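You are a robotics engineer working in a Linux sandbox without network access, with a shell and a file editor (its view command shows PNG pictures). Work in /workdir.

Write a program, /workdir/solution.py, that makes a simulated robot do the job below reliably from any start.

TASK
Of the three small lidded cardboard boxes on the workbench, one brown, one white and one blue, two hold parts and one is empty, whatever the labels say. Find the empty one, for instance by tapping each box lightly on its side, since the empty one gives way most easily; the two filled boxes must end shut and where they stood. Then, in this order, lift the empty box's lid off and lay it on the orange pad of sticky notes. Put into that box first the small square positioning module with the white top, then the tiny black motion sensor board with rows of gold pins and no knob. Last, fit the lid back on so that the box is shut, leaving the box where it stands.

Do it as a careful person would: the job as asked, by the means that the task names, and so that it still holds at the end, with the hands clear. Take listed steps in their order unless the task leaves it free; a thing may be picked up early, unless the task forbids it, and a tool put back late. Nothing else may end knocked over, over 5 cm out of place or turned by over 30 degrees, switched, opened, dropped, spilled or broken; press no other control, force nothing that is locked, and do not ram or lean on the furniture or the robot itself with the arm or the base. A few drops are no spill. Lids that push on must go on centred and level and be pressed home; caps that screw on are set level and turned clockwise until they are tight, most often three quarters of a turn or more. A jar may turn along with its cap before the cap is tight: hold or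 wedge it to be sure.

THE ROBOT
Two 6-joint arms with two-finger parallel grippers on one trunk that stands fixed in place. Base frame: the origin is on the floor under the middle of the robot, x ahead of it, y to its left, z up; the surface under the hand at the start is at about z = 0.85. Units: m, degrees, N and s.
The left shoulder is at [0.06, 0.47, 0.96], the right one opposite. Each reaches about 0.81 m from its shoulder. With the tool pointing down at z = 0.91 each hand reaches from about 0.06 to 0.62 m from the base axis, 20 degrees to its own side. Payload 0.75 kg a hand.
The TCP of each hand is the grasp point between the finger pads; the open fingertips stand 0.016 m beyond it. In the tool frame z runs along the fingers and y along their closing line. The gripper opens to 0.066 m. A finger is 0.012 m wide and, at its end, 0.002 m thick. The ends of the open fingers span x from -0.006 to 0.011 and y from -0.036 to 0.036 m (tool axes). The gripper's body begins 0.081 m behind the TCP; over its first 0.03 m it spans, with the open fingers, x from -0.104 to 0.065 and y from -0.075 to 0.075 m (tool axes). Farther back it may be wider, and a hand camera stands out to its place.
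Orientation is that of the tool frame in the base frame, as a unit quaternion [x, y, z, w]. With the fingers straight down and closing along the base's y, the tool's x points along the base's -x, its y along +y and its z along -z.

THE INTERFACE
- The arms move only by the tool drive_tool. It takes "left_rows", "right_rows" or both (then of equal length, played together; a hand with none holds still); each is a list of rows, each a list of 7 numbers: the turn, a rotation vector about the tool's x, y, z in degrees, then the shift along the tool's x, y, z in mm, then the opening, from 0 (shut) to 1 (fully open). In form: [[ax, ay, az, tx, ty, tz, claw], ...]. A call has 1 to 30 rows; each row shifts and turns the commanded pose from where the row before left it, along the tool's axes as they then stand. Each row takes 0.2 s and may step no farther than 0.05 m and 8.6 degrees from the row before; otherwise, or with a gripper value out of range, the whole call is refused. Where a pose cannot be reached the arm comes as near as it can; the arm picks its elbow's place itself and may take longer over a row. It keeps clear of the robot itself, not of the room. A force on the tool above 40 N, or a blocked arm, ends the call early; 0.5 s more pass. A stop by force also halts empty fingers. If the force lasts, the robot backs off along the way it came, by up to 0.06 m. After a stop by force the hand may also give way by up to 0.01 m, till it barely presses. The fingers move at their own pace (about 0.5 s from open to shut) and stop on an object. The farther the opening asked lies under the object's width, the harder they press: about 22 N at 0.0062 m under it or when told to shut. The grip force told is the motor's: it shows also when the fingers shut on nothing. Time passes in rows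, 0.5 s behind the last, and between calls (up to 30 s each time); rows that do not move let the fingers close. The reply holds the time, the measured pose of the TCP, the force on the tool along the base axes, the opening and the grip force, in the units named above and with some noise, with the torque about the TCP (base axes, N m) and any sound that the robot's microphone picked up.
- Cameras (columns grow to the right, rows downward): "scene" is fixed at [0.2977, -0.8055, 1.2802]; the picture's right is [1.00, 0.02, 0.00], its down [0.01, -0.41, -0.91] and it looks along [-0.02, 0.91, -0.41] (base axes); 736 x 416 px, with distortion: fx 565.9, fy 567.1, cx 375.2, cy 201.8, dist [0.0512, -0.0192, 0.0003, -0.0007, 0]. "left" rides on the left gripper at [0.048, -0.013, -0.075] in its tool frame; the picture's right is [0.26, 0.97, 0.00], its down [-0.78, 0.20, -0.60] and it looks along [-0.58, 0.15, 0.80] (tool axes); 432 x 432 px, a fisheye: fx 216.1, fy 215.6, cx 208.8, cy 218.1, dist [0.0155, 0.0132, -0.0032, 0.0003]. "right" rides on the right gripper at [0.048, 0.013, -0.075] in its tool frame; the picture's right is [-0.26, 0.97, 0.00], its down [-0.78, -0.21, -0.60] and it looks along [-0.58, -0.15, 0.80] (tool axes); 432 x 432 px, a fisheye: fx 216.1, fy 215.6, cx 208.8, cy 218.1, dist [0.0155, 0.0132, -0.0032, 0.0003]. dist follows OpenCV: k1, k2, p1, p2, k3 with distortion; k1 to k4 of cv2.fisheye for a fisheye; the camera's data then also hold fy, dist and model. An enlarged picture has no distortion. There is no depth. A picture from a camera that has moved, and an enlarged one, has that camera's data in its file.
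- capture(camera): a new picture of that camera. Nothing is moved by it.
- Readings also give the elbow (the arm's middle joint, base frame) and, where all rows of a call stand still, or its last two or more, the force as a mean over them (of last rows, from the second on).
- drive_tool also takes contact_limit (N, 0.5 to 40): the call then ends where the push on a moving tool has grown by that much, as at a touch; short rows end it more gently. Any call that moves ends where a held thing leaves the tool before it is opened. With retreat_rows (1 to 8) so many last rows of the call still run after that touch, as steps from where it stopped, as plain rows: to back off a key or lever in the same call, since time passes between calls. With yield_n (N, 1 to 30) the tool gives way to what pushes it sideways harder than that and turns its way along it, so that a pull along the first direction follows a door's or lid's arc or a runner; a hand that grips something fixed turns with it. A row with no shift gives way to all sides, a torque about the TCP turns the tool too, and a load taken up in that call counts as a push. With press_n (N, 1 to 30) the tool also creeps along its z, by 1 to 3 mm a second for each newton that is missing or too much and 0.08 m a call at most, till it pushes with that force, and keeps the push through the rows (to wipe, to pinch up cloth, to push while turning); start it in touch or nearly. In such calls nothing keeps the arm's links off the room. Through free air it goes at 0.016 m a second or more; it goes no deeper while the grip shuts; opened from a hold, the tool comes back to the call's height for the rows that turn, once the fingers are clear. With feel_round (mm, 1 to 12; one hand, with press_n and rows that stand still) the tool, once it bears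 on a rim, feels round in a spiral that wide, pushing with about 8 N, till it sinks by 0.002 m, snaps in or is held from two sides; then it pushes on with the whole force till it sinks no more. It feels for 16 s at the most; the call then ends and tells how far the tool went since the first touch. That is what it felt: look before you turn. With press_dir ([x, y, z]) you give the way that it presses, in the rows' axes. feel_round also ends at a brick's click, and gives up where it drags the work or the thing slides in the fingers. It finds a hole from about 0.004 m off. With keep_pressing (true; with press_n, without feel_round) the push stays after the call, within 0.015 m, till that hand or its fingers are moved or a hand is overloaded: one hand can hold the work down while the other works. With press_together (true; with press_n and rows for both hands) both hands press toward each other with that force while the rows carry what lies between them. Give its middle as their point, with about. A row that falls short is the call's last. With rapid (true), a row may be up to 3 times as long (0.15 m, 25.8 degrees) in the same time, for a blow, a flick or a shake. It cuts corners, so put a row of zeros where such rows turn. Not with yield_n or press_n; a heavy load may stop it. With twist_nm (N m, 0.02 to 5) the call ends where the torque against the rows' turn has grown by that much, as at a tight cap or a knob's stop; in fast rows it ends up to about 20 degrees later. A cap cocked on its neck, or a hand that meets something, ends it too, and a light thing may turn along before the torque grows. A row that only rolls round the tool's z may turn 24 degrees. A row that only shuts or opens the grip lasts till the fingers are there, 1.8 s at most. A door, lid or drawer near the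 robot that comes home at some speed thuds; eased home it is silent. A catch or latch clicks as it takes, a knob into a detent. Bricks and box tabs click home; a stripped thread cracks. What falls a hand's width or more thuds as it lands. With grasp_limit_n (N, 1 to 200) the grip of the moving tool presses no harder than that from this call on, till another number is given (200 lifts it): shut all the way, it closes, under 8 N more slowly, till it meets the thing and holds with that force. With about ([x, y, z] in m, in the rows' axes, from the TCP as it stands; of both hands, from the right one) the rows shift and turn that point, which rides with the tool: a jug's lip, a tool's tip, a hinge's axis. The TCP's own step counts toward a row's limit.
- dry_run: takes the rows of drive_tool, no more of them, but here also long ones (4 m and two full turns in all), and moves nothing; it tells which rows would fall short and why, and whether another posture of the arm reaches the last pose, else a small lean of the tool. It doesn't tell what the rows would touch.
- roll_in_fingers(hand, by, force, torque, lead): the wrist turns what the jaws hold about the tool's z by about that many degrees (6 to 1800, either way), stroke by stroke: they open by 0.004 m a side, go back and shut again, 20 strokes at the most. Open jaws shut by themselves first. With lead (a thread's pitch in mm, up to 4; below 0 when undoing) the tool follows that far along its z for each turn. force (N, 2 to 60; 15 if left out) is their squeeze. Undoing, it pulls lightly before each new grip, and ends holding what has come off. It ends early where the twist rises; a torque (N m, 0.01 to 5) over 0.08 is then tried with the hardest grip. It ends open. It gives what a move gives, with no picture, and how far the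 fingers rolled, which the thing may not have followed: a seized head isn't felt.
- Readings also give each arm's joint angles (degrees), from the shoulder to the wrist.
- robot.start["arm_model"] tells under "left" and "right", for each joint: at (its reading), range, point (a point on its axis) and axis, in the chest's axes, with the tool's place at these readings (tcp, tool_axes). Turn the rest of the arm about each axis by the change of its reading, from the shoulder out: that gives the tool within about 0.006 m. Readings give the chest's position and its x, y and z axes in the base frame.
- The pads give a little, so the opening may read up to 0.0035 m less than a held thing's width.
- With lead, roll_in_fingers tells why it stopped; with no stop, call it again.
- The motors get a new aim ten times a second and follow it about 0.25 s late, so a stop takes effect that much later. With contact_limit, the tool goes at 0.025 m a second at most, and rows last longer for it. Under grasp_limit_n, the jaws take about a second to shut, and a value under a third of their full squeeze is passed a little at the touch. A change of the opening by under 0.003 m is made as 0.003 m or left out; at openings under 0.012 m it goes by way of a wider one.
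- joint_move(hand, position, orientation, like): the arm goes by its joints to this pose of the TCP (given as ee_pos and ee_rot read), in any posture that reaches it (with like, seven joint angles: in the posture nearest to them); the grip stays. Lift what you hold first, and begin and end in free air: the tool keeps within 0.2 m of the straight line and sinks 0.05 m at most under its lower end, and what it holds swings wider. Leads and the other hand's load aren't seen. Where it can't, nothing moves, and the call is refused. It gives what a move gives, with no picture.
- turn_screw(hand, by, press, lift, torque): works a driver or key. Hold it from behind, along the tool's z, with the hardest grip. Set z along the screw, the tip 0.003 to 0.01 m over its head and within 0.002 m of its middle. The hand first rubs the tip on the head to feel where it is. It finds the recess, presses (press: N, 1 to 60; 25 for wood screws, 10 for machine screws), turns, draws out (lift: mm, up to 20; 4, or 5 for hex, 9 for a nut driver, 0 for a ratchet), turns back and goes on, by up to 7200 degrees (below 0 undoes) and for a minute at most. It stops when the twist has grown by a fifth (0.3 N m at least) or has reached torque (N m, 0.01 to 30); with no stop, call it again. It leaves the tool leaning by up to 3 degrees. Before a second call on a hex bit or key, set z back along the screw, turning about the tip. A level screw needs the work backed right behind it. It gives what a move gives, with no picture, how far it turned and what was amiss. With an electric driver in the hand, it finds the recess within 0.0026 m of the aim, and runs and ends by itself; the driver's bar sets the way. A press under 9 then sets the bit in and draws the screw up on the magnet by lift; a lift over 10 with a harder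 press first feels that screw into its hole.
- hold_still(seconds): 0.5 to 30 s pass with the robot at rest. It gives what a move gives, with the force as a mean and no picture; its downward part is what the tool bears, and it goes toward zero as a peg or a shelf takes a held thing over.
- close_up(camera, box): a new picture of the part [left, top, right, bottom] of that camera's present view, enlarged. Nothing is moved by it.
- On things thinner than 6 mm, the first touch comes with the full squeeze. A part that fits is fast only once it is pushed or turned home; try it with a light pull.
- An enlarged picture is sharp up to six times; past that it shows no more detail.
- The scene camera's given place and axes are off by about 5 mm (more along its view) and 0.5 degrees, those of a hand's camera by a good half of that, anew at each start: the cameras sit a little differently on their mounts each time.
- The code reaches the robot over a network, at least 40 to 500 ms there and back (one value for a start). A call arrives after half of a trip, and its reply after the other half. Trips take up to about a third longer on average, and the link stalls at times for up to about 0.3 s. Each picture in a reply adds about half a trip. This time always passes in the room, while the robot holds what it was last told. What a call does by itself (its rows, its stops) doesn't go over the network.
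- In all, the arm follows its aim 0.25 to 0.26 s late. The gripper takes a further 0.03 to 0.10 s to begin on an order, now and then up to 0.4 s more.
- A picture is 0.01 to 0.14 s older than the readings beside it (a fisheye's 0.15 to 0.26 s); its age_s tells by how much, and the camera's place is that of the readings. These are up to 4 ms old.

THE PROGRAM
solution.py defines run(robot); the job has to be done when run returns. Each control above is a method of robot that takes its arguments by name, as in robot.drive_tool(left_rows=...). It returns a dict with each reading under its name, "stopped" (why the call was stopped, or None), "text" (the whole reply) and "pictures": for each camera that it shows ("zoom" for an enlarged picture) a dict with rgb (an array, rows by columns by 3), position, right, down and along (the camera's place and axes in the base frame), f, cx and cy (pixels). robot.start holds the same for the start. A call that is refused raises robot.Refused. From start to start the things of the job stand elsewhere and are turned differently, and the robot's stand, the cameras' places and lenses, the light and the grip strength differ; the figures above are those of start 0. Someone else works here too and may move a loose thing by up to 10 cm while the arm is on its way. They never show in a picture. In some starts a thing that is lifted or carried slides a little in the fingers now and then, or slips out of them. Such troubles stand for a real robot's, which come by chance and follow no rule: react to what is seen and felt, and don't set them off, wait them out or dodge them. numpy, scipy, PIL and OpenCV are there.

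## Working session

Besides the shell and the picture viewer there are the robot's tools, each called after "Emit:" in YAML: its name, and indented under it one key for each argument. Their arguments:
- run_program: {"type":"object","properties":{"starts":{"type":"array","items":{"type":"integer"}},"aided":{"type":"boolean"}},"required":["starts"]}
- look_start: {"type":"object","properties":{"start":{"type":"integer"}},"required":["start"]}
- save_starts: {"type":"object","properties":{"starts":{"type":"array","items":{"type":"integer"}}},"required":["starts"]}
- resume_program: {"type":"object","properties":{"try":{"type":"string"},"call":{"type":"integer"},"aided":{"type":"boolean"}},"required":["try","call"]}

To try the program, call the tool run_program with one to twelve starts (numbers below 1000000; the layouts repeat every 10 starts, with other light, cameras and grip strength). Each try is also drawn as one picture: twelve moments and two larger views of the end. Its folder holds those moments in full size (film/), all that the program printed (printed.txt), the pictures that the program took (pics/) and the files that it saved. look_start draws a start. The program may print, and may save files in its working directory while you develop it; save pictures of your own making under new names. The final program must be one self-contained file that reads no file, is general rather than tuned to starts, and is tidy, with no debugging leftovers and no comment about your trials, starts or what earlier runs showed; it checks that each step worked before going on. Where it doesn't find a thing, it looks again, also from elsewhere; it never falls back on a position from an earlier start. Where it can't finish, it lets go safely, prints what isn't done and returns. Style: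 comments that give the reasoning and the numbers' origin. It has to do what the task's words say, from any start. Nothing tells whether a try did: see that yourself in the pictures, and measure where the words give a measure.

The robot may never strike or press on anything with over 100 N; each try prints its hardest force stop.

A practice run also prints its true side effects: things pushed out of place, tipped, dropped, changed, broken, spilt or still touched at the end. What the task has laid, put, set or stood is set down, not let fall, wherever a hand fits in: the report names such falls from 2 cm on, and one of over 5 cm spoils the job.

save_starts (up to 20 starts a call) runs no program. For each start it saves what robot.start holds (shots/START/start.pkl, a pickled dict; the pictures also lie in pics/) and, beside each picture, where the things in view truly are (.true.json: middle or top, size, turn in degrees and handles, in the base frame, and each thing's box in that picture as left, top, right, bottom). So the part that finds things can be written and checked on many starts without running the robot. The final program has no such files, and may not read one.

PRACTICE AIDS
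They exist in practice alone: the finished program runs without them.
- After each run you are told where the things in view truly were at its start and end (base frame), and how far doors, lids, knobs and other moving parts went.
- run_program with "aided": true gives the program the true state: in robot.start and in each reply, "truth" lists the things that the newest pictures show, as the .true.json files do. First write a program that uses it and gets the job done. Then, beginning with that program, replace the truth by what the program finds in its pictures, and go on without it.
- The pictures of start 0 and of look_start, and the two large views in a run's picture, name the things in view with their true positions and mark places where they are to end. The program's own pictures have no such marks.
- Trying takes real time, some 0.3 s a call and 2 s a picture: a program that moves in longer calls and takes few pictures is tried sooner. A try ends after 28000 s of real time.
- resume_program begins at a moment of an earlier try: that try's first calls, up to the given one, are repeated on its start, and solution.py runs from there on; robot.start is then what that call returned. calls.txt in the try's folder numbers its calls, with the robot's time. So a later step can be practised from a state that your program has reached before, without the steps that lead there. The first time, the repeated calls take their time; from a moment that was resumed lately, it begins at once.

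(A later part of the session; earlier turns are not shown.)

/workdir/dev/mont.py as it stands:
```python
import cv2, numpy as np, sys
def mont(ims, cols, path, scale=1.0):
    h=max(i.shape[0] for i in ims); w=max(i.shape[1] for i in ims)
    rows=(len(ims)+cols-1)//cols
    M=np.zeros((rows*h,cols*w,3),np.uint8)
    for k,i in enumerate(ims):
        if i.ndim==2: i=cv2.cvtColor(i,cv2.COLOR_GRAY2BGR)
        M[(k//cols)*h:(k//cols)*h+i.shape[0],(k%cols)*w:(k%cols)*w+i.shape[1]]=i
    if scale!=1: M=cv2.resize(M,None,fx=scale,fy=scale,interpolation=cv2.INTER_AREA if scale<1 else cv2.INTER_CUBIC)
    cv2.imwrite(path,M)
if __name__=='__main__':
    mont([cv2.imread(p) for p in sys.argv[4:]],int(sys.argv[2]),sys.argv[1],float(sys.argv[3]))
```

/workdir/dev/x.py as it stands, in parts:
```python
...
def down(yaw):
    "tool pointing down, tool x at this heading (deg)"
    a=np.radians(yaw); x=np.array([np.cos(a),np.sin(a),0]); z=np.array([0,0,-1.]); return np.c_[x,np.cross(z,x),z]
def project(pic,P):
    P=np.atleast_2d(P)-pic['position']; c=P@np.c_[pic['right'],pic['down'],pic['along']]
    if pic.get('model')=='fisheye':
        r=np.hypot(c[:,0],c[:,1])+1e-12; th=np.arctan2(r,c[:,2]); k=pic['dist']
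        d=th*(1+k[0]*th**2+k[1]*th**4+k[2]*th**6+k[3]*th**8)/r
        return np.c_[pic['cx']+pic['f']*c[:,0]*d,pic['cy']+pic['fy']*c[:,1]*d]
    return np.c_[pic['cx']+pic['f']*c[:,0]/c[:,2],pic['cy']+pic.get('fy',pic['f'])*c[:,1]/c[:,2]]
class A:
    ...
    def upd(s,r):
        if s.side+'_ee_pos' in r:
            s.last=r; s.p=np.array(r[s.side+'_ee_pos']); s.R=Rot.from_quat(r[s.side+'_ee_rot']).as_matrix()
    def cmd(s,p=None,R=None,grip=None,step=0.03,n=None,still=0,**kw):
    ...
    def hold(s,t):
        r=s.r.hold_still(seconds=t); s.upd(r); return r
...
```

```bash
cd /workdir; cut -c1-140 runs/004_start3/printed.txt | head -36; cd runs/004_start3/pics; ls | grep png | head -6; ls | grep png | tail -1; python3 ../../../dev/mont.py ../../../dev/m1.png 3 1 007_left.png 008_zoom.png 099_zoom.png
```

```text
arr t 3.0 p [0.2549 0.0469 0.966 ] err mm [4.9 2.9 6. ] rot err [-0.41 -0.41  1.46] F [1.2, 4.4, 4.8] w 0.0659 0.0 {}
arr t 4.2 p [0.2517 0.0428 0.9263] err mm [ 1.7 -1.2  6.3] rot err [-0.65 -0.65  0.4 ] F [2.5, -3.2, 5.6] w 0.0659 0.0 {}
hold t 5.6 p [0.2515 0.0428 0.9255] err mm [ 1.5 -1.2  5.5] rot err [-0.65 -0.49  0.32] F [1.79, -3.1, 5.75] w 0.0659 0.0 {}
hold t 7.0 p [0.2513 0.043  0.925 ] err mm [ 1.3 -1.   5. ] rot err [-0.65 -0.49  0.32] F [1.24, -2.19, 5.31] w 0.0659 0.1 {}
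hold t 8.5 p [0.2514 0.0429 0.9243] err mm [ 1.4 -1.1  4.3] rot err [-0.65 -0.49  0.32] F [1.44, -1.64, 4.97] w 0.0659 0.1 {}
hold t 10.0 p [0.2512 0.043  0.9239] err mm [ 1.2 -1.   3.9] rot err [-0.49 -0.49  0.32] F [0.89, -1.22, 4.45] w 0.0659 0.0 {}
ax0 1 t 11.7 p [0.2511 0.0433 0.9234] err mm [ 0.1 -0.7  3.4] rot err [-0.49 -0.49  0.16] F [-2.1, 3.5, 3.3] w 0.0659 0.0 {}
ax0 1 t 13.2 p [0.2511 0.0433 0.9232] err mm [-0.9 -0.7  3.2] rot err [-0.49 -0.49  0.16] F [-1.8, 1.2, 2.9] w 0.0659 0.1 {}
ax0 1 t 14.7 p [0.2518 0.0439 0.9229] err mm [-1.2 -0.1  2.9] rot err [-0.41 -0.41  0.16] F [-5.4, 8.1, 0.6] w 0.0659 0.1 {}
ax0 1 t 16.1 p [0.253  0.0441 0.9227] err mm [-1.   0.1  2.7] rot err [-0.41 -0.41  0.16] F [-4.6, 6.9, -0.1] w 0.0659 0.1 {}
ax0 1 t 17.5 p [0.2544 0.0445 0.9222] err mm [-0.6  0.5  2.2] rot err [-0.24 -0.4   0.08] F [-7.5, 15.5, -3.4] w 0.0659 0.1 {}
ax0 1 t 19.0 p [0.2553 0.0446 0.9219] err mm [-0.7  0.6  1.9] rot err [-0.24 -0.4   0.08] F [-8.8, 15.4, -3.4] w 0.0659 0.0 {}
ax0 -1 t 20.4 p [0.2554 0.0444 0.9221] err mm [0.4 0.4 2.1] rot err [-0.24 -0.4   0.08] F [-5.1, 12.0, -2.3] w 0.0659 0.0 {}
ax0 -1 t 21.9 p [0.2555 0.0443 0.9222] err mm [1.5 0.3 2.2] rot err [-0.24 -0.4   0.08] F [-1.9, 5.4, -0.5] w 0.0659 0.1 {}
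ax0 -1 t 23.4 p [0.255  0.0442 0.9221] err mm [2.  0.2 2.1] rot err [-0.24 -0.4   0.08] F [1.3, -1.8, 1.4] w 0.0659 0.0 {}
ax0 -1 t 24.9 p [0.2546 0.044  0.9219] err mm [2.6 0.  1.9] rot err [-0.24 -0.4   0.08] F [1.0, -1.1, 0.9] w 0.0659 0.1 {}
ax0 -1 t 26.4 p [0.2534 0.0438 0.9217] err mm [ 2.4 -0.2  1.7] rot err [-0.24 -0.4   0.08] F [1.9, -1.5, 1.9] w 0.0659 0.1 {}
ax0 -1 t 27.8 p [0.2528 0.0436 0.9217] err mm [ 2.8 -0.4  1.7] rot err [-0.24 -0.4   0.08] F [3.0, -5.4, 3.5] w 0.0659 0.1 {}
ax0 -1 t 29.2 p [0.2517 0.0435 0.9212] err mm [ 2.7 -0.5  1.2] rot err [-0.16 -0.32  0.16] F [3.0, -4.6, 2.3] w 0.0659 0.1 {}
ax0 -1 t 30.6 p [0.2503 0.044  0.9201] err mm [2.3 0.  0.1] rot err [-0.   -0.32  0.08] F [5.0, -8.8, 2.6] w 0.0659 0.0 {}
ax0 2 t 32.1 p [0.2502 0.044  0.9199] err mm [ 0.2  0.  -0.1] rot err [-0.   -0.32  0.  ] F [-1.7, 3.2, 0.6] w 0.0659 0.1 {}
ax1 1 t 33.5 p [0.2502 0.044  0.9199] err mm [ 0.2 -1.  -0.1] rot err [-0.   -0.32  0.08] F [2.5, -5.8, 2.6] w 0.0659 0.1 {}
ax1 1 t 35.0 p [0.2503 0.0442 0.9197] err mm [ 0.3 -1.8 -0.3] rot err [ 0.08 -0.24  0.08] F [0.8, -4.8, 2.9] w 0.0659 0.1 {}
ax1 1 t 36.4 p [0.2502 0.045  0.9187] err mm [ 0.2 -2.  -1.3] rot err [ 0.16 -0.16  0.08] F [4.2, -10.6, 4.0] w 0.0659 0.0 {}
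ax1 1 t 37.9 p [0.2499 0.0467 0.9167] err mm [-0.1 -1.3 -3.3] rot err [ 0.41 -0.08  0.16] F [4.0, -11.7, 2.8] w 0.0659 0.1 {}
ax1 1 t 39.3 p [0.2496 0.0482 0.9152] err mm [-0.4 -0.8 -4.8] rot err [0.57 0.08 0.16] F [5.7, -13.8, 1.2] w 0.0659 0.0 {}
ax1 1 t 40.7 p [0.2495 0.0486 0.9149] err mm [-0.5 -1.4 -5.1] rot err [ 0.65 -0.    0.16] F [5.5, -13.8, 1.7] w 0.0659 0.0 {}
ax1 -1 t 42.1 p [0.2494 0.0488 0.9144] err mm [-0.6 -0.2 -5.6] rot err [ 0.65 -0.    0.16] F [3.0, -9.6, 0.5] w 0.0659 0.0 {}
ax1 -1 t 43.6 p [0.2495 0.0488 0.9145] err mm [-0.5  0.8 -5.5] rot err [ 0.65 -0.    0.16] F [0.7, -1.5, -2.2] w 0.0659 0.0 {}
ax1 -1 t 45.0 p [0.2496 0.0487 0.9147] err mm [-0.4  1.7 -5.3] rot err [0.57 0.08 0.16] F [0.5, 0.4, -1.9] w 0.0659 0.0 {}
ax1 -1 t 46.4 p [0.2498 0.0481 0.9153] err mm [-0.2  2.1 -4.7] rot err [ 0.49 -0.    0.16] F [-4.6, 9.6, -4.5] w 0.0659 0.0 {}
ax1 -1 t 47.9 p [0.2504 0.0464 0.9177] err mm [ 0.4  1.4 -2.3] rot err [ 0.16 -0.16  0.08] F [-5.4, 12.5, -4.2] w 0.0659 0.1 {}
ax1 -1 t 49.3 p [0.2505 0.0452 0.9189] err mm [ 0.5  1.2 -1.1] rot err [-0.   -0.32  0.08] F [-5.9, 13.6, -4.2] w 0.0659 0.1 {}
ax1 -1 t 50.8 p [0.2505 0.0449 0.9192] err mm [ 0.5  1.9 -0.8] rot err [-0.   -0.32  0.08] F [-4.9, 11.4, -3.2] w 0.0659 0.0 {}
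ax1 -1 t 52.2 p [0.2511 0.0436 0.9213] err mm [1.1 1.6 1.3] rot err [-0.24 -0.4   0.08] F [-6.2, 16.4, -3.6] w 0.0659 0.1 {}
ax1 2 t 53.7 p [0.2511 0.0434 0.9215] err mm [ 1.1 -0.6  1.5] rot err [-0.24 -0.41  0.  ] F [-1.2, 4.2, -0.5] w 0.0659 0.0 {}
000_left.png
000_right.png
000_scene.png
008_left.png
009_zoom.png
012_zoom.png
112_zoom.png
[ WARN:0@0.010] global loadsave.cpp:275 findDecoder imread_('007_left.png'): can't open/read file: check file path/integrity
[ WARN:0@0.010] global loadsave.cpp:275 findDecoder imread_('008_zoom.png'): can't open/read file: check file path/integrity
Traceback (most recent call last):
  File "/workdir/runs/004_start3/pics/../../../dev/mont.py", line 12, in <module>
    mont([cv2.imread(p) for p in sys.argv[4:]],int(sys.argv[2]),sys.argv[1],float(sys.argv[3]))
    ~~~~^^^^^^^^^^^^^^^^^^^^^^^^^^^^^^^^^^^^^^^^^^^^^^^^^^^^^^^^^^^^^^^^^^^^^^^^^^^^^^^^^^^^^^^
  File "/workdir/runs/004_start3/pics/../../../dev/mont.py", line 3, in mont
    h=max(i.shape[0] for i in ims); w=max(i.shape[1] for i in ims)
  File "/workdir/runs/004_start3/pics/../../../dev/mont.py", line 3, in <genexpr>
    h=max(i.shape[0] for i in ims); w=max(i.shape[1] for i in ims)
          ^^^^^^^
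AttributeError: 'NoneType' object has no attribute 'shape'
```

View /workdir/dev/m1.png

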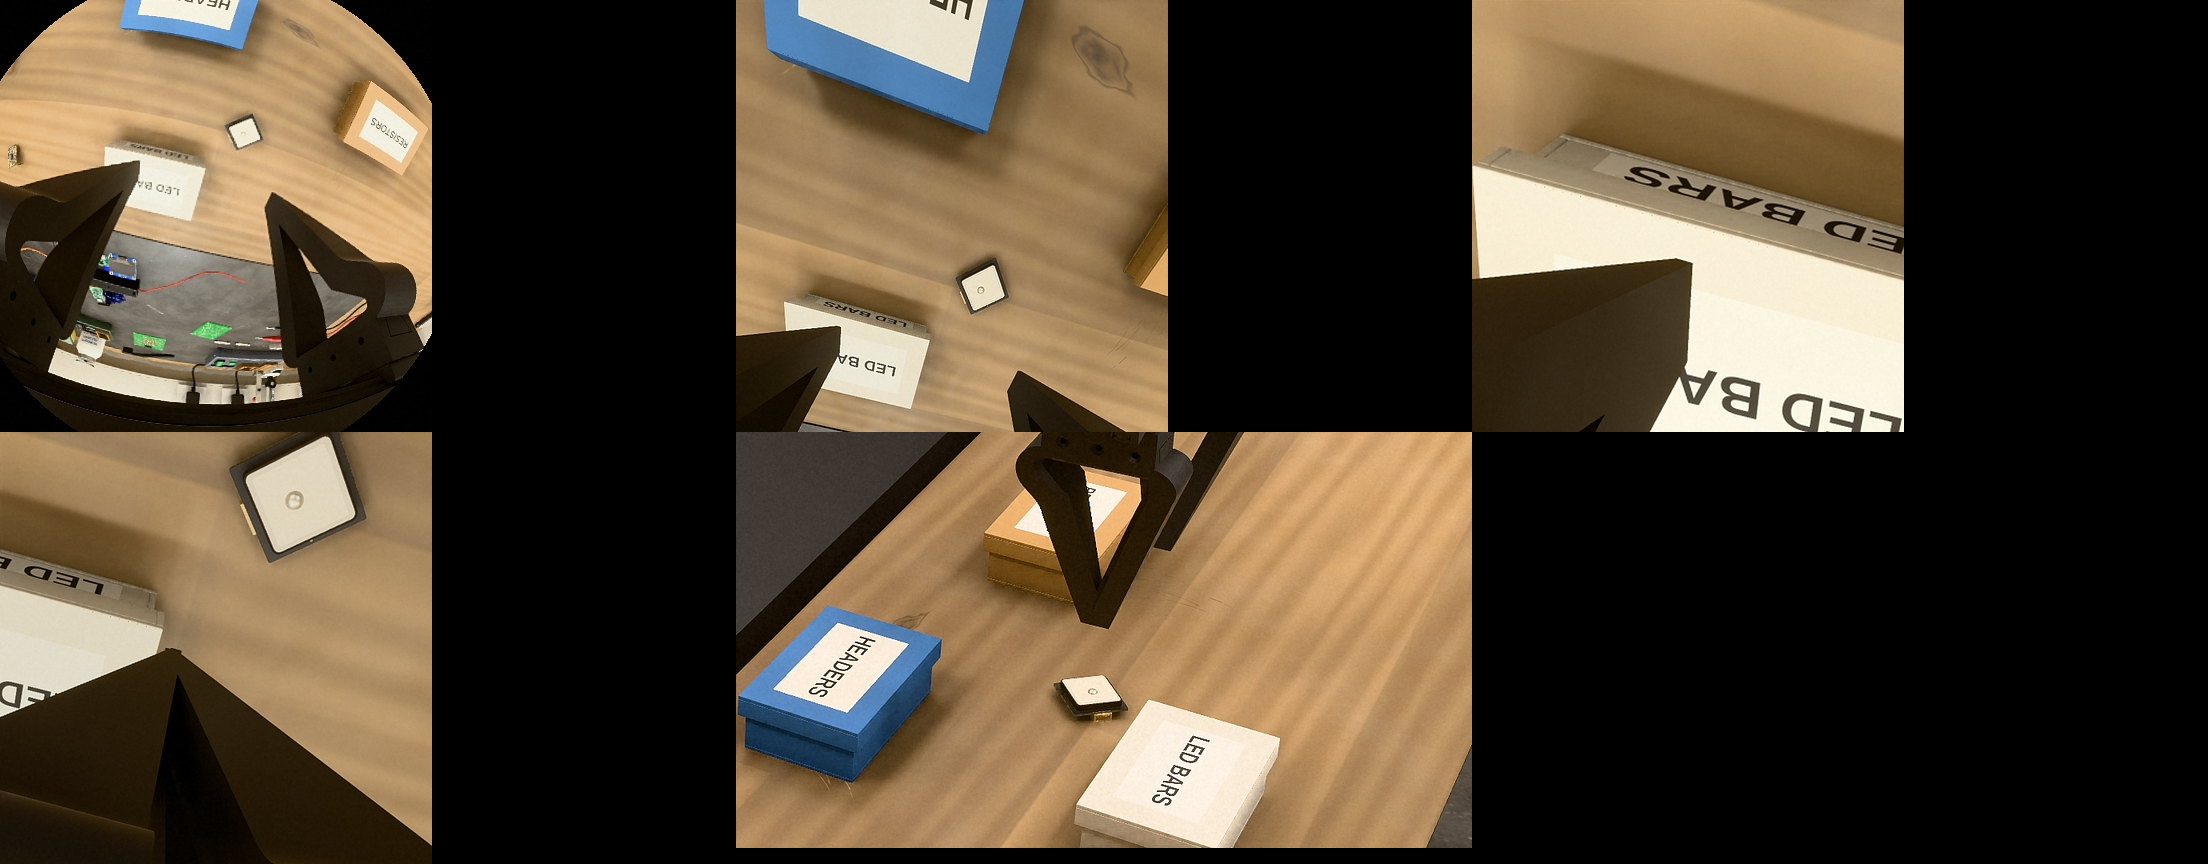

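```bash
cd /workdir/runs/004_start3/pics; python3 ../../../dev/mont.py ../../../dev/m1.png 3 1 008_left.png 009_zoom.png 112_zoom.png; cat 112_zoom.json
```

```text
{"position": [0.2373, 0.0928, 0.9956], "right": [0.9668, 0.2557, 0.0041], "down": [0.2021, -0.7741, 0.5999], "along": [0.1566, -0.5792, -0.8], "f": 389.0, "cx": 237.9, "cy": 380.0, "age_s": 0.219}
```

View /workdir/dev/m1.png

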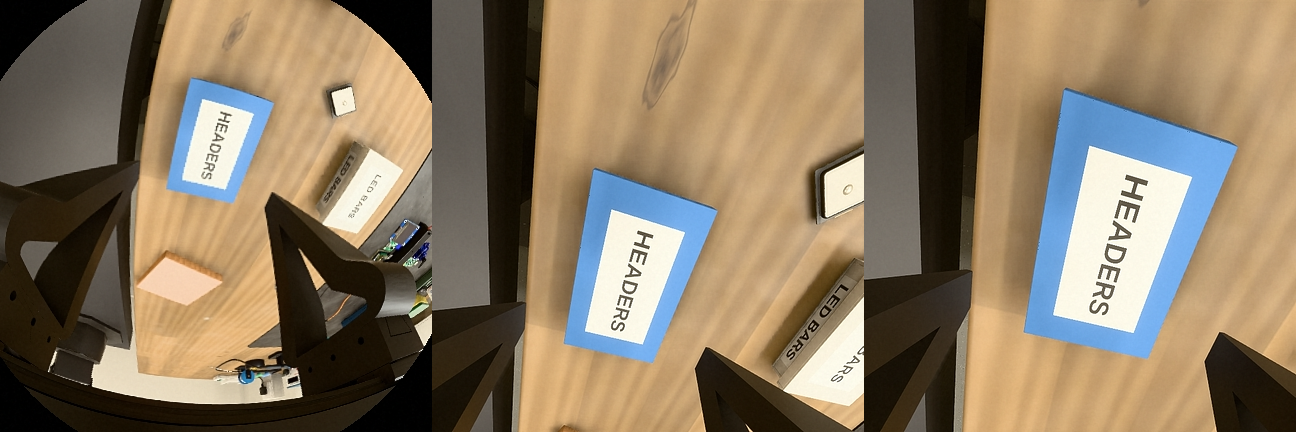

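```bash
cd /workdir; cat >> dev/x.py <<'E'

from scipy.optimize import least_squares
from scipy.ndimage import map_coordinates, gaussian_filter1d
def rect(l,w,z): return np.array([[l/2,w/2,z],[-l/2,w/2,z],[-l/2,-w/2,z],[l/2,-w/2,z]])
def segs(P): return [(P[i],P[(i+1)%len(P)]) for i in range(len(P))]
def Rz(a): return Rot.from_euler('z',a,degrees=True).as_matrix()
def sample(img,uv):
    sh=uv.shape[:-1]; m=uv.reshape(-1,2).astype(np.float32)
    out=np.stack([map_coordinates(img[...,c],[m[:,1],m[:,0]],order=1,mode='nearest') for c in range(img.shape[2])],-1)
    return out.reshape(*sh,-1)
def fit(pic,S,R,t,ranges=(8,4,2),n=30,draw=None):
    img=pic['rgb'].astype(np.float32)
    u=(np.arange(n)+1.5)/(n+2)
    P=np.concatenate([a+(b-a)*u[:,None] for a,b in S]); D=np.concatenate([np.tile((b-a)/np.linalg.norm(b-a),(n,1)) for a,b in S])
    for rg in ranges:
        uv=project(pic,P@R.T+t); d=project(pic,(P+D*1e-4)@R.T+t)-uv; d/=np.linalg.norm(d,axis=1)[:,None]; N=np.c_[d[:,1],-d[:,0]]
        s=np.arange(-rg-2,rg+2.01,0.25)
        prof=sum(sample(img,uv[:,None]+N[:,None]*s[None,:,None]+d[:,None]*k) for k in(-1,0,1))/3
        g=np.linalg.norm(gaussian_filter1d(prof,3,axis=1,order=1),axis=2)*4
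        g2=g*(abs(s)<=rg); k=g2.argmax(1); i=np.arange(len(k))
        a,b,c=g[i,k-1],g[i,k],g[i,k+1]; off=s[k]+0.25*np.clip((a-c)/(2*(a-2*b+c)-1e-9),-1,1)
        ok=(b>4)&(uv.min(1)>3)&(uv.max(1)<428); Q=uv+N*off[:,None]
        def res(x): return ((project(pic,P[ok]@(Rot.from_rotvec(x[:3]).as_matrix()@R).T+t+x[3:])-Q[ok])*N[ok]).sum(1)
        o=least_squares(res,np.zeros(6),loss='cauchy',f_scale=max(0.3,rg/6),x_scale=[1,1,1,.03,.03,.03]); r=res(o.x)
        R=Rot.from_rotvec(o.x[:3]).as_matrix()@R; t=t+o.x[3:]
    return R,t,(abs(r)<0.7).sum()/len(P),np.median(abs(r))
def blue_init(pic):
    im=pic['rgb'].astype(float); m=((im[...,2]-im[...,0])>50).astype(np.uint8)
    cs,_=cv2.findContours(m,cv2.RETR_EXTERNAL,cv2.CHAIN_APPROX_NONE); c=max(cs,key=cv2.contourArea)[:,0].astype(float)
    C=np.c_[pic['right'],pic['down'],pic['along']]; r=np.c_[(c[:,0]-pic['cx'])/pic['f'],(c[:,1]-pic['cy'])/pic['f'],np.ones(len(c))]@C.T
    W=pic['position']+r*((0.873-pic['position'][2])/r[:,2])[:,None]
    (x,y),(w,h),a=cv2.minAreaRect((W[:,:2]*1000).astype(np.float32))
    if w<h: a+=90
    s=np.sqrt(74*48/(w*h)); t=pic['position']+(np.array([x/1000,y/1000,0.873])-pic['position'])*s
    return Rz(a),t
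E
cat > dev/a1.py <<'E'
from x import *
L=pickle.load(open('/workdir/runs/004_start3/log.pkl','rb'))['log']
for e in L[1:]:
    pic=e['pic']; R,t=blue_init(pic)
    R,t,q,m=fit(pic,segs(rect(.074,.048,0)),R,t)
    tilt=np.degrees(R[:2,2]); 
    print(f"{e['tag']:8s}",np.round(t*1000,2),np.round(tilt,2),round(np.degrees(np.arctan2(R[1,0],R[0,0]))%180,2),round(q,2),round(m,2),np.round(e['p']*1000,1),e['last']['left_joint angles'])
E
cd dev; python3 a1.py
```

```text
base     [252.13  53.44 872.16] [ 1.11 -2.8 ] 89.72 1.0 0.03 [251.2  43.  923.9] [66.0, 24.3, 0.0, 82.2, -0.3, 72.9, -23.7]
ax0 1    [252.15  53.36 872.18] [ 1.1  -2.83] 89.73 1.0 0.03 [251.1  43.3 923.4] [66.0, 24.3, 0.0, 82.2, -0.3, 72.9, -23.7]
ax0 1    [252.25  53.34 872.3 ] [ 1.07 -2.78] 89.73 1.0 0.02 [251.1  43.3 923.2] [66.0, 24.3, 0.0, 82.2, -0.3, 72.8, -23.9]
ax0 1    [252.09  53.38 872.12] [ 1.11 -2.8 ] 89.72 1.0 0.03 [251.8  43.9 922.9] [65.9, 24.4, 0.0, 82.2, -0.3, 72.8, -24.0]
ax0 1    [252.25  53.25 872.27] [ 1.11 -2.82] 89.75 1.0 0.03 [253.   44.1 922.7] [65.7, 24.4, 0.0, 82.2, -0.3, 72.8, -24.2]
ax0 1    [252.38  53.46 872.55] [ 1.13 -2.88] 89.76 1.0 0.03 [254.4  44.5 922.2] [65.6, 24.6, 0.0, 82.1, -0.3, 72.9, -24.3]
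ax0 1    [252.08  53.24 872.13] [ 1.19 -2.85] 89.74 1.0 0.04 [255.3  44.6 921.9] [65.4, 24.7, 0.0, 82.0, -0.3, 72.9, -24.4]
ax0 -1   [252.13  53.3  872.22] [ 1.16 -2.87] 89.77 1.0 0.03 [255.4  44.4 922.1] [65.4, 24.7, 0.0, 82.0, -0.3, 72.9, -24.4]
ax0 -1   [252.11  53.32 872.17] [ 1.14 -2.84] 89.76 1.0 0.02 [255.5  44.3 922.2] [65.4, 24.7, 0.0, 81.9, -0.3, 72.9, -24.4]
ax0 -1   [252.12  53.4  872.14] [ 1.12 -2.82] 89.75 1.0 0.03 [255.   44.2 922.1] [65.5, 24.7, 0.0, 81.9, -0.3, 72.9, -24.4]
ax0 -1   [252.31  53.34 872.46] [ 1.15 -2.86] 89.74 1.0 0.03 [254.6  44.  921.9] [65.6, 24.7, 0.0, 82.0, -0.3, 72.9, -24.3]
ax0 -1   [252.26  53.6  872.15] [ 1.1  -2.82] 89.75 1.0 0.03 [253.4  43.8 921.7] [65.7, 24.7, 0.0, 82.0, -0.3, 73.0, -24.2]
ax0 -1   [252.3   53.35 872.14] [ 1.13 -2.83] 89.73 1.0 0.04 [252.8  43.6 921.7] [65.8, 24.7, 0.0, 82.0, -0.3, 73.0, -24.1]
ax0 -1   [252.23  53.3  872.36] [ 1.11 -2.81] 89.73 1.0 0.04 [251.7  43.5 921.2] [65.9, 24.7, 0.0, 82.1, -0.3, 72.9, -24.0]
ax0 -1   [252.22  53.36 872.04] [ 1.14 -2.81] 89.74 1.0 0.03 [250.3  44.  920.1] [66.0, 24.7, 0.0, 82.3, -0.3, 72.9, -23.9]
ax0 2    [252.19  53.32 872.05] [ 1.13 -2.82] 89.74 1.0 0.03 [250.2  44.  919.9] [66.0, 24.7, 0.0, 82.3, -0.3, 72.9, -23.9]
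ax1 1    [252.26  53.28 871.98] [ 1.11 -2.8 ] 89.74 1.0 0.03 [250.2  44.  919.9] [66.0, 24.7, 0.0, 82.3, -0.3, 72.9, -23.9]
ax1 1    [252.22  53.26 872.03] [ 1.09 -2.78] 89.73 1.0 0.04 [250.3  44.2 919.7] [66.0, 24.7, 0.0, 82.4, -0.3, 72.9, -23.9]
ax1 1    [252.11  53.06 872.06] [ 1.1  -2.77] 89.73 1.0 0.03 [250.2  45.  918.7] [66.0, 24.7, 0.0, 82.6, -0.3, 72.8, -23.9]
ax1 1    [252.39  53.28 871.96] [ 1.12 -2.8 ] 89.75 1.0 0.03 [249.9  46.7 916.7] [65.9, 24.7, 0.0, 83.0, -0.3, 72.7, -24.0]
ax1 1    [252.36  53.02 871.88] [ 1.12 -2.78] 89.76 1.0 0.03 [249.6  48.2 915.2] [65.9, 24.7, 0.0, 83.4, -0.3, 72.5, -24.0]
ax1 1    [252.41  53.08 871.8 ] [ 1.17 -2.78] 89.75 1.0 0.04 [249.5  48.6 914.9] [65.9, 24.6, 0.0, 83.5, -0.3, 72.5, -24.0]
ax1 -1   [252.39  53.   871.84] [ 1.15 -2.78] 89.74 1.0 0.03 [249.4  48.8 914.4] [65.9, 24.6, 0.0, 83.5, -0.3, 72.5, -24.0]
ax1 -1   [252.4   53.14 871.74] [ 1.14 -2.78] 89.75 1.0 0.03 [249.5  48.8 914.5] [65.9, 24.6, 0.0, 83.6, -0.3, 72.5, -24.0]
ax1 -1   [252.32  53.1  871.75] [ 1.17 -2.76] 89.74 1.0 0.04 [249.6  48.7 914.7] [65.9, 24.6, 0.0, 83.5, -0.3, 72.5, -24.0]
ax1 -1   [252.13  52.91 871.94] [ 1.15 -2.74] 89.74 1.0 0.04 [249.8  48.1 915.3] [65.9, 24.6, 0.0, 83.5, -0.3, 72.5, -24.0]
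ax1 -1   [252.17  53.13 871.93] [ 1.08 -2.8 ] 89.75 1.0 0.03 [250.4  46.4 917.7] [65.9, 24.6, 0.0, 83.0, -0.3, 72.6, -24.0]
ax1 -1   [252.2   53.36 872.15] [ 1.12 -2.81] 89.76 1.0 0.04 [250.5  45.2 918.9] [65.9, 24.6, 0.0, 82.7, -0.3, 72.7, -24.0]
ax1 -1   [252.19  53.35 872.11] [ 1.11 -2.81] 89.75 1.0 0.03 [250.5  44.9 919.2] [65.9, 24.6, 0.0, 82.6, -0.3, 72.7, -24.0]
ax1 -1   [252.29  53.28 872.03] [ 1.11 -2.82] 89.75 1.0 0.03 [251.1  43.6 921.3] [66.0, 24.6, 0.0, 82.2, -0.3, 72.8, -23.9]
ax1 2    [252.35  53.33 871.95] [ 1.08 -2.76] 89.74 1.0 0.04 [251.1  43.4 921.5] [66.0, 24.6, 0.0, 82.2, -0.3, 72.9, -23.9]
ax2 1    [252.31  53.26 872.03] [ 1.1  -2.83] 89.75 1.0 0.03 [251.   43.5 921.5] [66.0, 24.6, 0.0, 82.2, -0.3, 72.9, -23.9]
ax2 1    [252.09  53.31 872.19] [ 1.08 -2.79] 89.75 1.0 0.04 [250.8  43.9 921.5] [66.0, 24.6, 0.0, 82.1, -0.3, 73.1, -23.9]
ax2 1    [252.14  53.36 872.21] [ 1.09 -2.82] 89.76 1.0 0.03 [250.8  44.1 921.6] [66.0, 24.6, 0.0, 82.1, -0.3, 73.2, -23.9]
ax2 1    [252.12  53.4  872.16] [ 1.1  -2.78] 89.74 1.0 0.04 [250.8  44.  921.7] [66.0, 24.6, 0.0, 82.1, -0.3, 73.2, -23.9]
ax2 1    [252.13  53.49 872.23] [ 1.13 -2.78] 89.76 1.0 0.03 [250.6  44.5 921.8] [66.0, 24.6, 0.0, 82.1, -0.3, 73.4, -23.9]
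ax2 1    [252.38  53.38 872.04] [ 1.13 -2.8 ] 89.74 1.0 0.04 [250.5  44.7 922.1] [66.0, 24.6, 0.0, 82.0, -0.3, 73.6, -23.9]
ax2 -1   [252.3   53.45 872.05] [ 1.16 -2.77] 89.72 1.0 0.04 [250.6  44.5 922.3] [66.0, 24.6, 0.0, 82.0, -0.3, 73.6, -23.9]
ax2 -1   [252.36  53.4  872.09] [ 1.1  -2.79] 89.74 1.0 0.03 [250.7  44.5 922.5] [66.0, 24.6, 0.0, 81.9, -0.3, 73.6, -23.9]
ax2 -1   [252.19  53.5  872.15] [ 1.1  -2.81] 89.73 1.0 0.03 [250.5  44.5 922.6] [66.0, 24.6, 0.0, 81.9, -0.3, 73.5, -23.9]
ax2 -1   [252.28  53.44 872.17] [ 1.1  -2.84] 89.74 1.0 0.03 [250.6  44.1 922.5] [66.0, 24.6, 0.0, 82.0, -0.3, 73.4, -23.9]
ax2 -1   [252.21  53.41 871.98] [ 1.1  -2.83] 89.75 1.0 0.02 [250.9  43.5 922.4] [66.0, 24.6, 0.0, 82.0, -0.3, 73.2, -23.9]
ax2 -1   [252.36  53.5  872.05] [ 1.11 -2.82] 89.75 1.0 0.03 [251.1  42.9 922.2] [66.0, 24.6, 0.0, 82.0, -0.3, 73.0, -23.9]
ax2 -1   [252.43  53.41 872.04] [ 1.12 -2.81] 89.75 1.0 0.03 [251.1  43.1 921.9] [66.0, 24.7, 0.0, 82.1, -0.3, 73.0, -23.9]
ax2 -1   [252.45  53.36 872.06] [ 1.12 -2.79] 89.75 1.0 0.03 [251.   43.1 921.7] [66.0, 24.7, 0.0, 82.1, -0.3, 73.0, -23.9]
ax2 2    [252.37  53.33 872.21] [ 1.1  -2.78] 89.75 1.0 0.03 [251.1  43.3 921.5] [66.0, 24.7, 0.0, 82.1, -0.3, 73.0, -23.9]
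aspect   [252.4   53.31 872.15] [ 1.12 -2.82] 89.78 1.0 0.04 [251.1  43.3 921.5] [66.0, 24.7, 0.0, 82.1, -0.3, 73.0, -23.9]
```

```bash
cd /workdir
cat >> dev/x.py <<'E'

class B(A):
    def __init__(s,robot,side,model=None):
        super().__init__(robot,side); m=model or robot.start['arm_model'][side]; k=[0,1,3,4,5,6]; s.k=k
        s.q0=np.array(m['at'])[k]; s.pt=np.array(m['point'])[k]+[0,0,.96]; s.ax=np.array(m['axis'])[k]; s.ax/=np.linalg.norm(s.ax,axis=1)[:,None]; s.tcp=np.array(m['tcp'])+[0,0,.96]
        s.up=np.radians([.2,.55,.25,.3,.3,.3]); s.dn=s.up.copy()
    def jac(s):
        q=np.radians(np.array(s.last[s.side+'_joint angles'])[s.k]-s.q0); R=np.eye(3); t=np.zeros(3); P=[];W=[]
        for j in range(6):
            p=R@s.pt[j]+t; w=R@s.ax[j]; P.append(p); W.append(w); D=Rot.from_rotvec(w*q[j]).as_matrix(); R=D@R; t=D@(t-p)+p
        e=R@s.tcp+t
        return np.array([np.r_[np.cross(w,e-p),w] for p,w in zip(P,W)]).T
    def send(s,poses,**kw):
        rows=[]
        for p,R in poses:
            rows.append([float(v) for v in[*np.degrees(Rot.from_matrix(s.cR.T@R).as_rotvec()),*(s.cR.T@(p-s.cp)*1000),s.grip]]); s.cp,s.cR=np.array(p),R
        r=s.r.drive_tool(**{s.side+'_rows':rows},**kw); s.upd(r)
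        if r['stopped']: print('STOP',r['stopped'])
        return r
    def err(s,p,R): return np.r_[p-s.p,Rot.from_matrix(R@s.R.T).as_rotvec()]
    def lag(s): return np.degrees(np.linalg.solve(s.jac(),s.err(s.cp,s.cR)))
    def settle(s,p,R,tol=.0003,n=6,verbose=False,hold=3):
        p=np.array(p,float)
        for it in range(n):
            J=s.jac(); e=s.err(p,R); dq=np.linalg.solve(J,e)
            if verbose: print('  it',it,np.round(e[:3]*1000,1),np.round(np.degrees(e[3:]),2),'dq',np.round(np.degrees(dq),2),'up',np.round(np.degrees(s.up),2),'dn',np.round(np.degrees(s.dn),2))
            if np.linalg.norm(e[:3])<tol and np.linalg.norm(e[3:])<np.radians(.3): return it
            mv=abs(dq)>np.radians([.012,.012,.015,.05,.05,.1])
            mid=(s.up-s.dn)/2; push=np.where(mv,np.where(dq>0,s.up,-s.dn),mid)
            pose=lambda v:(p+v[:3],Rot.from_rotvec(v[3:]).as_matrix()@R)
            s.send([pose(J@push)]*hold+[pose(J@mid)])
            left=np.linalg.solve(J,s.err(p,R))*np.sign(dq)
            stuck=left>0.7*abs(dq)
            d=np.where(stuck,np.maximum(left,np.radians(.05)),0.8*left)*mv
            d=np.clip(d,-np.radians(.2),np.radians(.2))
            s.up+=d*(dq>0); s.dn+=d*(dq<0)
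        return n
E
cat > solution.py <<'E'
import sys; sys.path.insert(0,'/workdir/dev')
from x import *
def run(robot):
    rng=np.random.default_rng(0)
    a=B(robot,'left')
    c=np.array([.3,.12,.95]); R=down(90)
    a.cmd(c+[0,0,.04],R); print('lag',a.lag())
    for d in [[0,0,-40],[0,0,30],[30,0,0],[-30,0,0],[0,30,0],[0,-30,0],[0,0,-30]]:
        a.cmd(a.cp+np.array(d)/1000,step=.01,still=1); print(d,'lag',a.lag())
    for k in range(8):
        t=c+rng.normal(size=3)*[.003,.003,.003]
        print(k,a.settle(t,R,verbose=True))
    a.hold(5); print(np.round(a.err(t,R)[:3]*1000,1))
    for k in range(6):
        t=t-[0,0,.003]
        print(k,a.settle(t,R,verbose=True,n=2))
E
```

```text
(no output)
```

Emit:
run_program:
  starts: [4]

```text
start 4: the program ran to its end; ended at 122 s after 69 calls; force stops 0; side effects: none; picture: runs/005_start4/film.png
truly, at the start (base frame, m): 
truly, at the end (base frame, m): 
0.24 -0.08  0.65] dq [ 0.22  0.05 -0.39 -0.22  0.49  0.93] up [ 2.82  0.83 -0.08  1.32  0.19 -0.19] dn [ 0.25  2.61  0.84 -0.45  0.64  2.71]
  it 4 [ 0.3 -0.1  1. ] [-0.32  0.16  0.32] dq [-0.17 -0.12 -0.02  0.33 -0.04  0.06] up [ 2.69  0.74 -0.08  1.32  0.15 -0.14] dn [ 0.25  2.61  0.85 -0.65  0.64  2.71]
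  it 5 [-1.2 -1.1  1. ] [ 0.08 -0.24  0.97] dq [ 0.33 -0.06 -0.1  -0.25  0.08  1.37] up [ 2.69  0.74 -0.08  1.12  0.15 -0.14] dn [ 0.05  2.65  0.96 -0.65  0.64  2.71]
7 6
[-0.1 -1.1 -0.1]
  it 0 [-0.1 -1.1 -3.1] [-0.16  0.32  0.4 ] dq [-0.07  0.35  0.1   0.37 -0.4   0.23] up [ 2.58  0.74 -0.08  1.12 -0.05 -0.32] dn [ 0.05  2.58  1.08 -0.85  0.64  2.71]
  it 1 [-0.6  1.3 -1.3] [ 0.57 -0.08  0.32] dq [ 0.15  0.08  0.15 -0.41  0.19  0.59] up [ 2.58  0.8   0.06  0.92 -0.05 -0.12] dn [-0.07  2.58  1.08 -0.85  0.48  2.71]
0 2
  it 0 [ 0.7  1.2 -4.4] [ 0.24  0.24 -0.16] dq [-0.2   0.34  0.38  0.07 -0.38 -0.38] up [ 2.42  0.99  0.07  0.92  0.1  -0.32] dn [-0.07  2.58  1.08 -0.9   0.48  2.71]
  it 1 [0.1 1.8 0.4] [ 0.16 -0.    0.81] dq [-0.1  -0.2   0.22 -0.1   0.11  0.73] up [ 2.42  0.83  0.25  0.84  0.1  -0.32] dn [ 0.01  2.58  1.08 -0.9   0.4   2.51]
1 2
  it 0 [ 1.9 -0.4 -3.3] [ 0.08 -0.24  0.49] dq [-0.07  0.39  0.08 -0.25 -0.55  0.49] up [ 2.42  0.83  0.05  0.84  0.08 -0.12] dn [ 0.06  2.4   1.08 -0.7   0.4   2.51]
  it 1 [0.2 1.5 0.2] [ 0.16 -0.    0.4 ] dq [-0.09 -0.13  0.16 -0.1   0.1   0.34] up [2.42 0.73 0.21 0.84 0.08 0.08] dn [ 0.15  2.4   1.08 -0.63  0.32  2.51]
2 2
  it 0 [ 0.7 -0.8 -6. ] [ 0.41  0.24 -0.16] dq [-0.    0.83 -0.02 -0.03 -0.33 -0.16] up [ 2.42  0.73  0.01  0.84  0.27 -0.04] dn [ 0.16  2.2   1.08 -0.6   0.32  2.51]
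  it 1 [-1.8  2.3 -4.7] [0.89 0.57 0.81] dq [ 0.05  0.4   0.34 -0.06  0.32  0.88] up [ 2.42  0.93  0.01  0.84  0.27 -0.04] dn [ 0.16  2.2   0.88 -0.6   0.12  2.31]
3 2
  it 0 [ 2.9  2.2 -5.1] [ 0.32  0.32 -0.  ] dq [-0.53  0.54  0.22  0.09 -0.31 -0.56] up [ 2.22  1.13 -0.1   0.84  0.44 -0.24] dn [ 0.16  2.2   0.88 -0.68  0.12  2.31]
  it 1 [4.3 1.4 1.4] [-0.32 -0.32  0.97] dq [-0.54 -0.14 -0.06 -0.09 -0.25  0.45] up [ 2.22  1.02 -0.16  0.76  0.44 -0.24] dn [ 0.36  2.2   0.88 -0.68  0.32  2.11]
4 2
  it 0 [-0.5  1.6 -6.1] [0.57 0.41 0.16] dq [-0.07  0.5   0.47  0.01 -0.28  0.09] up [ 2.22  1.02 -0.16  0.76  0.44 -0.17] dn [ 0.41  2.    0.78 -0.69  0.13  2.11]
  it 1 [4.6 4.8 1.6] [-0.   -0.32  1.3 ] dq [-0.74 -0.47  0.39 -0.28 -0.11  0.64] up [ 2.22  0.82  0.04  0.76  0.44 -0.17] dn [ 0.61  2.    0.78 -0.69  0.21  2.11]
5 2
```

```bash
cd /workdir; cat runs/005_start4/printed.txt | head -45
```

```text
lag [ 2.632   1.5635  0.5686  1.13   -0.3917 -5.5305]
[0, 0, -40] lag [ 1.6558  0.5384  0.4484  0.6518 -0.181  -2.4866]
[0, 0, 30] lag [ 1.492  -0.9459 -0.8289  1.0499 -0.0756 -2.5507]
[30, 0, 0] lag [ 0.0422  0.3217 -0.3853  0.4751  0.1128 -0.5237]
[-30, 0, 0] lag [ 1.7124 -1.7636  0.6525  0.5609 -0.2784 -1.9675]
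[0, 30, 0] lag [-0.2757 -1.5015  0.6178  0.4055 -0.3352 -0.2082]
[0, -30, 0] lag [ 1.49    0.652  -0.6896  0.8817 -0.3408 -0.4558]
[0, 0, -30] lag [ 0.5298  0.7954  0.3335  0.6134 -0.4218 -0.2734]
  it 0 [-4.6 -3.7 -5.7] [ 0.24  0.89 -0.65] dq [ 0.52  0.8  -0.05  0.61 -0.04 -0.29] up [0.2  0.55 0.25 0.3  0.3  0.3 ] dn [0.2  0.55 0.25 0.3  0.3  0.3 ]
  it 1 [-3.6 -3.  -2.9] [ 0.    0.49 -0.65] dq [ 0.44  0.39 -0.    0.42 -0.11 -0.31] up [0.4  0.75 0.25 0.5  0.3  0.3 ] dn [0.2  0.55 0.25 0.3  0.3  0.5 ]
  it 2 [-3.2 -2.4 -2.4] [ 0.08  0.24 -0.65] dq [ 0.47  0.27  0.07  0.16 -0.14 -0.22] up [0.6  0.95 0.25 0.63 0.3  0.3 ] dn [0.2  0.55 0.25 0.3  0.44 0.7 ]
  it 3 [-3.5 -2.1 -1.6] [ 0.16  0.32 -0.65] dq [ 0.47  0.23 -0.02  0.18  0.11 -0.23] up [0.8  1.15 0.23 0.81 0.3  0.3 ] dn [0.2  0.55 0.25 0.3  0.35 0.9 ]
  it 4 [-3.2 -2.4 -1.5] [ 0.    0.16 -0.65] dq [ 0.48  0.16  0.06  0.14 -0.13 -0.21] up [1.   1.28 0.23 0.95 0.2  0.3 ] dn [0.2  0.55 0.2  0.3  0.35 1.1 ]
  it 5 [-3.1 -1.9 -0.1] [-0.   -0.16 -0.4 ] dq [ 0.55 -0.1   0.16 -0.14 -0.15  0.19] up [1.2  1.2  0.39 0.84 0.2  0.3 ] dn [0.2  0.55 0.2  0.3  0.5  0.95]
0 6
  it 0 [-3.1 -3.2 -0.6] [-0.08  0.24 -0.81] dq [ 0.47  0.24 -0.23  0.26  0.06 -0.41] up [1.4  1.2  0.34 0.84 0.2  0.1 ] dn [0.2  0.54 0.2  0.1  0.4  0.95]
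  it 1 [-2.8 -2.6 -0.4] [-0.24  0.08 -0.81] dq [ 0.41  0.02  0.05  0.21 -0.23 -0.45] up [1.6  1.21 0.34 1.04 0.02 0.1 ] dn [0.2  0.54 0.16 0.1  0.4  1.15]
  it 2 [-2.5 -1.5  1.2] [ 0.32 -0.   -0.89] dq [ 0.48  0.07 -0.35 -0.19  0.54 -0.36] up [1.8  1.29 0.14 0.88 0.02 0.1 ] dn [0.2  0.54 0.16 0.1  0.2  1.35]
  it 3 [-3.5 -2.4  0.5] [-0.08  0.57 -0.65] dq [ 0.33  0.13 -0.29  0.54  0.41 -0.47] up [2.   1.42 0.14 0.88 0.22 0.1 ] dn [ 0.2   0.54  0.36 -0.1   0.2   1.55]
  it 4 [-2.5 -1.4  0.8] [-0.16  0.   -0.65] dq [ 0.34 -0.18  0.1   0.09 -0.06 -0.33] up [2.2  1.28 0.14 0.96 0.16 0.1 ] dn [ 0.2   0.54  0.27 -0.1   0.2   1.75]
  it 5 [-2.2 -1.5  0.8] [-0.32 -0.16 -0.65] dq [ 0.33 -0.27  0.25  0.05 -0.33 -0.33] up [2.4  1.28 0.34 1.   0.16 0.1 ] dn [ 0.2   0.74  0.27 -0.1   0.4   1.95]
1 6
  it 0 [ 1.5  3.  -2.2] [-0.16  0.   -0.65] dq [-0.44 -0.27  0.84  0.09 -0.7  -1.11] up [2.6  1.28 0.35 1.09 0.16 0.1 ] dn [ 0.2   0.85  0.27 -0.1   0.41  2.15]
  it 1 [-0.7  2.  -1.2] [ 0.49 -0.    0.32] dq [ 0.05 -0.06  0.33 -0.29  0.13  0.46] up [2.6  1.28 0.55 0.89 0.16 0.1 ] dn [ 0.16  0.9   0.27 -0.1   0.31  1.95]
  it 2 [ 2.1  0.6 -1.7] [ 0.    0.32 -0.16] dq [-0.41  0.33 -0.15  0.28 -0.   -0.65] up [ 2.4   1.28  0.42  0.89  0.17 -0.1 ] dn [ 0.16  0.7   0.27 -0.3   0.31  1.95]
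  it 3 [ 0.7  0.9 -1. ] [ 0.32 -0.    0.49] dq [-0.06  0.16 -0.03 -0.2   0.14  0.48] up [ 2.4   1.41  0.42  0.74  0.17 -0.1 ] dn [ 0.21  0.7   0.3  -0.3   0.31  1.75]
  it 4 [-1.   1.3 -0.9] [ 0.16 -0.    0.16] dq [ 0.05 -0.17  0.43 -0.1  -0.13  0.24] up [2.4  1.27 0.42 0.74 0.07 0.09] dn [ 0.17  0.7   0.1  -0.22  0.31  1.75]
  it 5 [ 1.4  1.1 -0.5] [ 0.16  0.32 -0.49] dq [-0.33  0.2  -0.2   0.19  0.31 -0.87] up [ 2.2   1.27  0.26  0.74  0.07 -0.11] dn [ 0.17  0.53  0.1  -0.37  0.11  1.75]
2 6
  it 0 [-5.  -4.2  7.5] [-0.65 -0.49  0.97] dq [ 0.88 -0.84 -0.27 -0.    0.29  1.85] up [ 2.2   1.07  0.26  0.71  0.04 -0.11] dn [ 0.37  0.53  0.27 -0.37  0.11  1.55]
  it 1 [-1.3 -2.9  6.8] [-0.97 -0.32 -0.81] dq [ 0.24 -0.72 -0.31  0.28  0.04 -0.65] up [ 2.39  1.07  0.26  0.71  0.07 -0.31] dn [ 0.37  0.73  0.47 -0.37  0.11  1.55]
  it 2 [-1.1 -2.9  6.5] [-1.05 -0.41 -0.65] dq [ 0.22 -0.75 -0.2   0.26 -0.15 -0.5 ] up [ 2.59  1.07  0.26  0.91  0.07 -0.31] dn [ 0.37  0.93  0.63 -0.37  0.11  1.75]
  it 3 [-2.2 -2.2  4.6] [-1.05 -0.08 -0.16] dq [ 0.16 -0.74  0.16  0.54 -0.34 -0.15] up [ 2.75  1.07  0.26  1.11  0.07 -0.31] dn [ 0.37  1.13  0.5  -0.37  0.31  1.88]
  it 4 [-1.  -1.9  4.9] [-0.81 -0.32 -0.49] dq [ 0.17 -0.64 -0.05  0.19 -0.17 -0.37] up [ 2.92  1.07  0.22  1.26  0.07 -0.31] dn [ 0.37  1.33  0.5  -0.37  0.44  2.08]
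  it 5 [-1.  -1.4  5. ] [-0.65 -0.16 -0.49] dq [ 0.11 -0.58 -0.15  0.23  0.1  -0.45] up [ 3.01  1.07  0.22  1.46  0.07 -0.31] dn [ 0.37  1.53  0.65 -0.37  0.36  2.28]
3 6
  it 0 [-3.3 -0.2  1.2] [-0.73 -0.24 -0.49] dq [ 0.28 -0.85  1.01  0.21 -0.91 -0.26] up [ 3.02  1.07  0.22  1.66  0.07 -0.31] dn [ 0.37  1.73  0.84 -0.37  0.36  2.48]
  it 1 [ 0.1 -0.9  1.6] [-0.32 -0.32 -0.65] dq [ 0.1  -0.23  0.03 -0.1  -0.24 -0.52] up [ 3.1   1.07  0.24  1.58  0.07 -0.31] dn [ 0.37  1.92  0.84 -0.37  0.56  2.68]
  it 2 [-1.9 -1.2  1.3] [-0.24  0.41 -0.49] dq [ 0.08 -0.08 -0.14  0.49  0.24 -0.56] up [ 3.18  1.07  0.13  1.58  0.07 -0.31] dn [ 0.37  1.97  0.84 -0.57  0.37  2.88]
  it 3 [-0.7 -0.8  0.9] [-0.16  0.   -0.49] dq [ 0.09 -0.09 -0.04  0.09 -0.01 -0.42] up [ 3.27  1.07  0.13  1.66  0.06 -0.31] dn [ 0.37  2.06  0.87 -0.57  0.37  3.08]
  it 4 [-0.7 -0.6  0.6] [-0.16  0.   -0.49] dq [ 0.08 -0.1   0.04  0.09 -0.07 -0.44] up [ 3.35  1.07  0.13  1.75  0.06 -0.31] dn [ 0.37  2.17  0.84 -0.57  0.37  3.28]
  it 5 [ 0.  -0.4  0.5] [-0.16  0.   -0.65] dq [-0.02 -0.06 -0.01  0.09 -0.07 -0.69] up [ 3.33  1.07  0.12  1.84  0.06 -0.31] dn [ 0.37  2.21  0.84 -0.57  0.44  3.48]
4 6
  it 0 [ 3.7 -2.3  3.1] [ 0.08 -0.4  -0.57] dq [-0.06  0.46 -1.28 -0.4   0.67 -0.5 ] up [ 3.33  1.07  0.12  1.64  0.06 -0.31] dn [ 0.17  2.23  0.84 -0.57  0.55  3.51]
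  it 1 [-2.5 -0.4  2.4] [-0.32 -0.16  0.32] dq [ 0.29 -0.55  0.35  0.06 -0.16  0.59] up [ 3.33  0.87  0.12  1.64 -0.06 -0.31] dn [-0.03  2.23  0.64 -0.61  0.55  3.31]
```

```bash
cd /workdir; cat > solution.py <<'E'
import sys; sys.path.insert(0,'/workdir/dev')
from x import *
def extra(r): return [l for l in r['text'].split('\n') if not l.startswith(('left_','right_','chest','clock'))]
def run(robot):
    rng=np.random.default_rng(0)
    a=B(robot,'left'); b=B(robot,'right')
    c=np.array([.3,.12,.95]); R=down(90)
    r=a.cmd(c+[0,0,.04],R); print('lag',a.lag(),extra(r))
    b.cmd([.3,-.35,1.08])
    for d in [[0,0,-40],[0,0,30],[30,0,0],[-30,0,0],[0,30,0],[0,-30,0],[0,0,-30]]:
        r=a.cmd(a.cp+np.array(d)/1000,step=.01,still=1); print(d,'lag',a.lag(),extra(r))
    for k in range(6):
        t=c+rng.normal(size=3)*[.003,.003,.003]
        print(k,a.settle(t,R,verbose=True))
    a.hold(5); print(np.round(a.err(t,R)[:3]*1000,1))
    for k in range(4):
        t=t-[0,0,.003]
        print(k,a.settle(t,R,verbose=True,n=2))
E
sed -i "s/,'up',np.round(np.degrees(s.up),2),'dn',np.round(np.degrees(s.dn),2))/)/" dev/x.py
echo "    print(np.degrees(a.up),np.degrees(a.dn))" >> solution.py
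```

```text
(no output)
```

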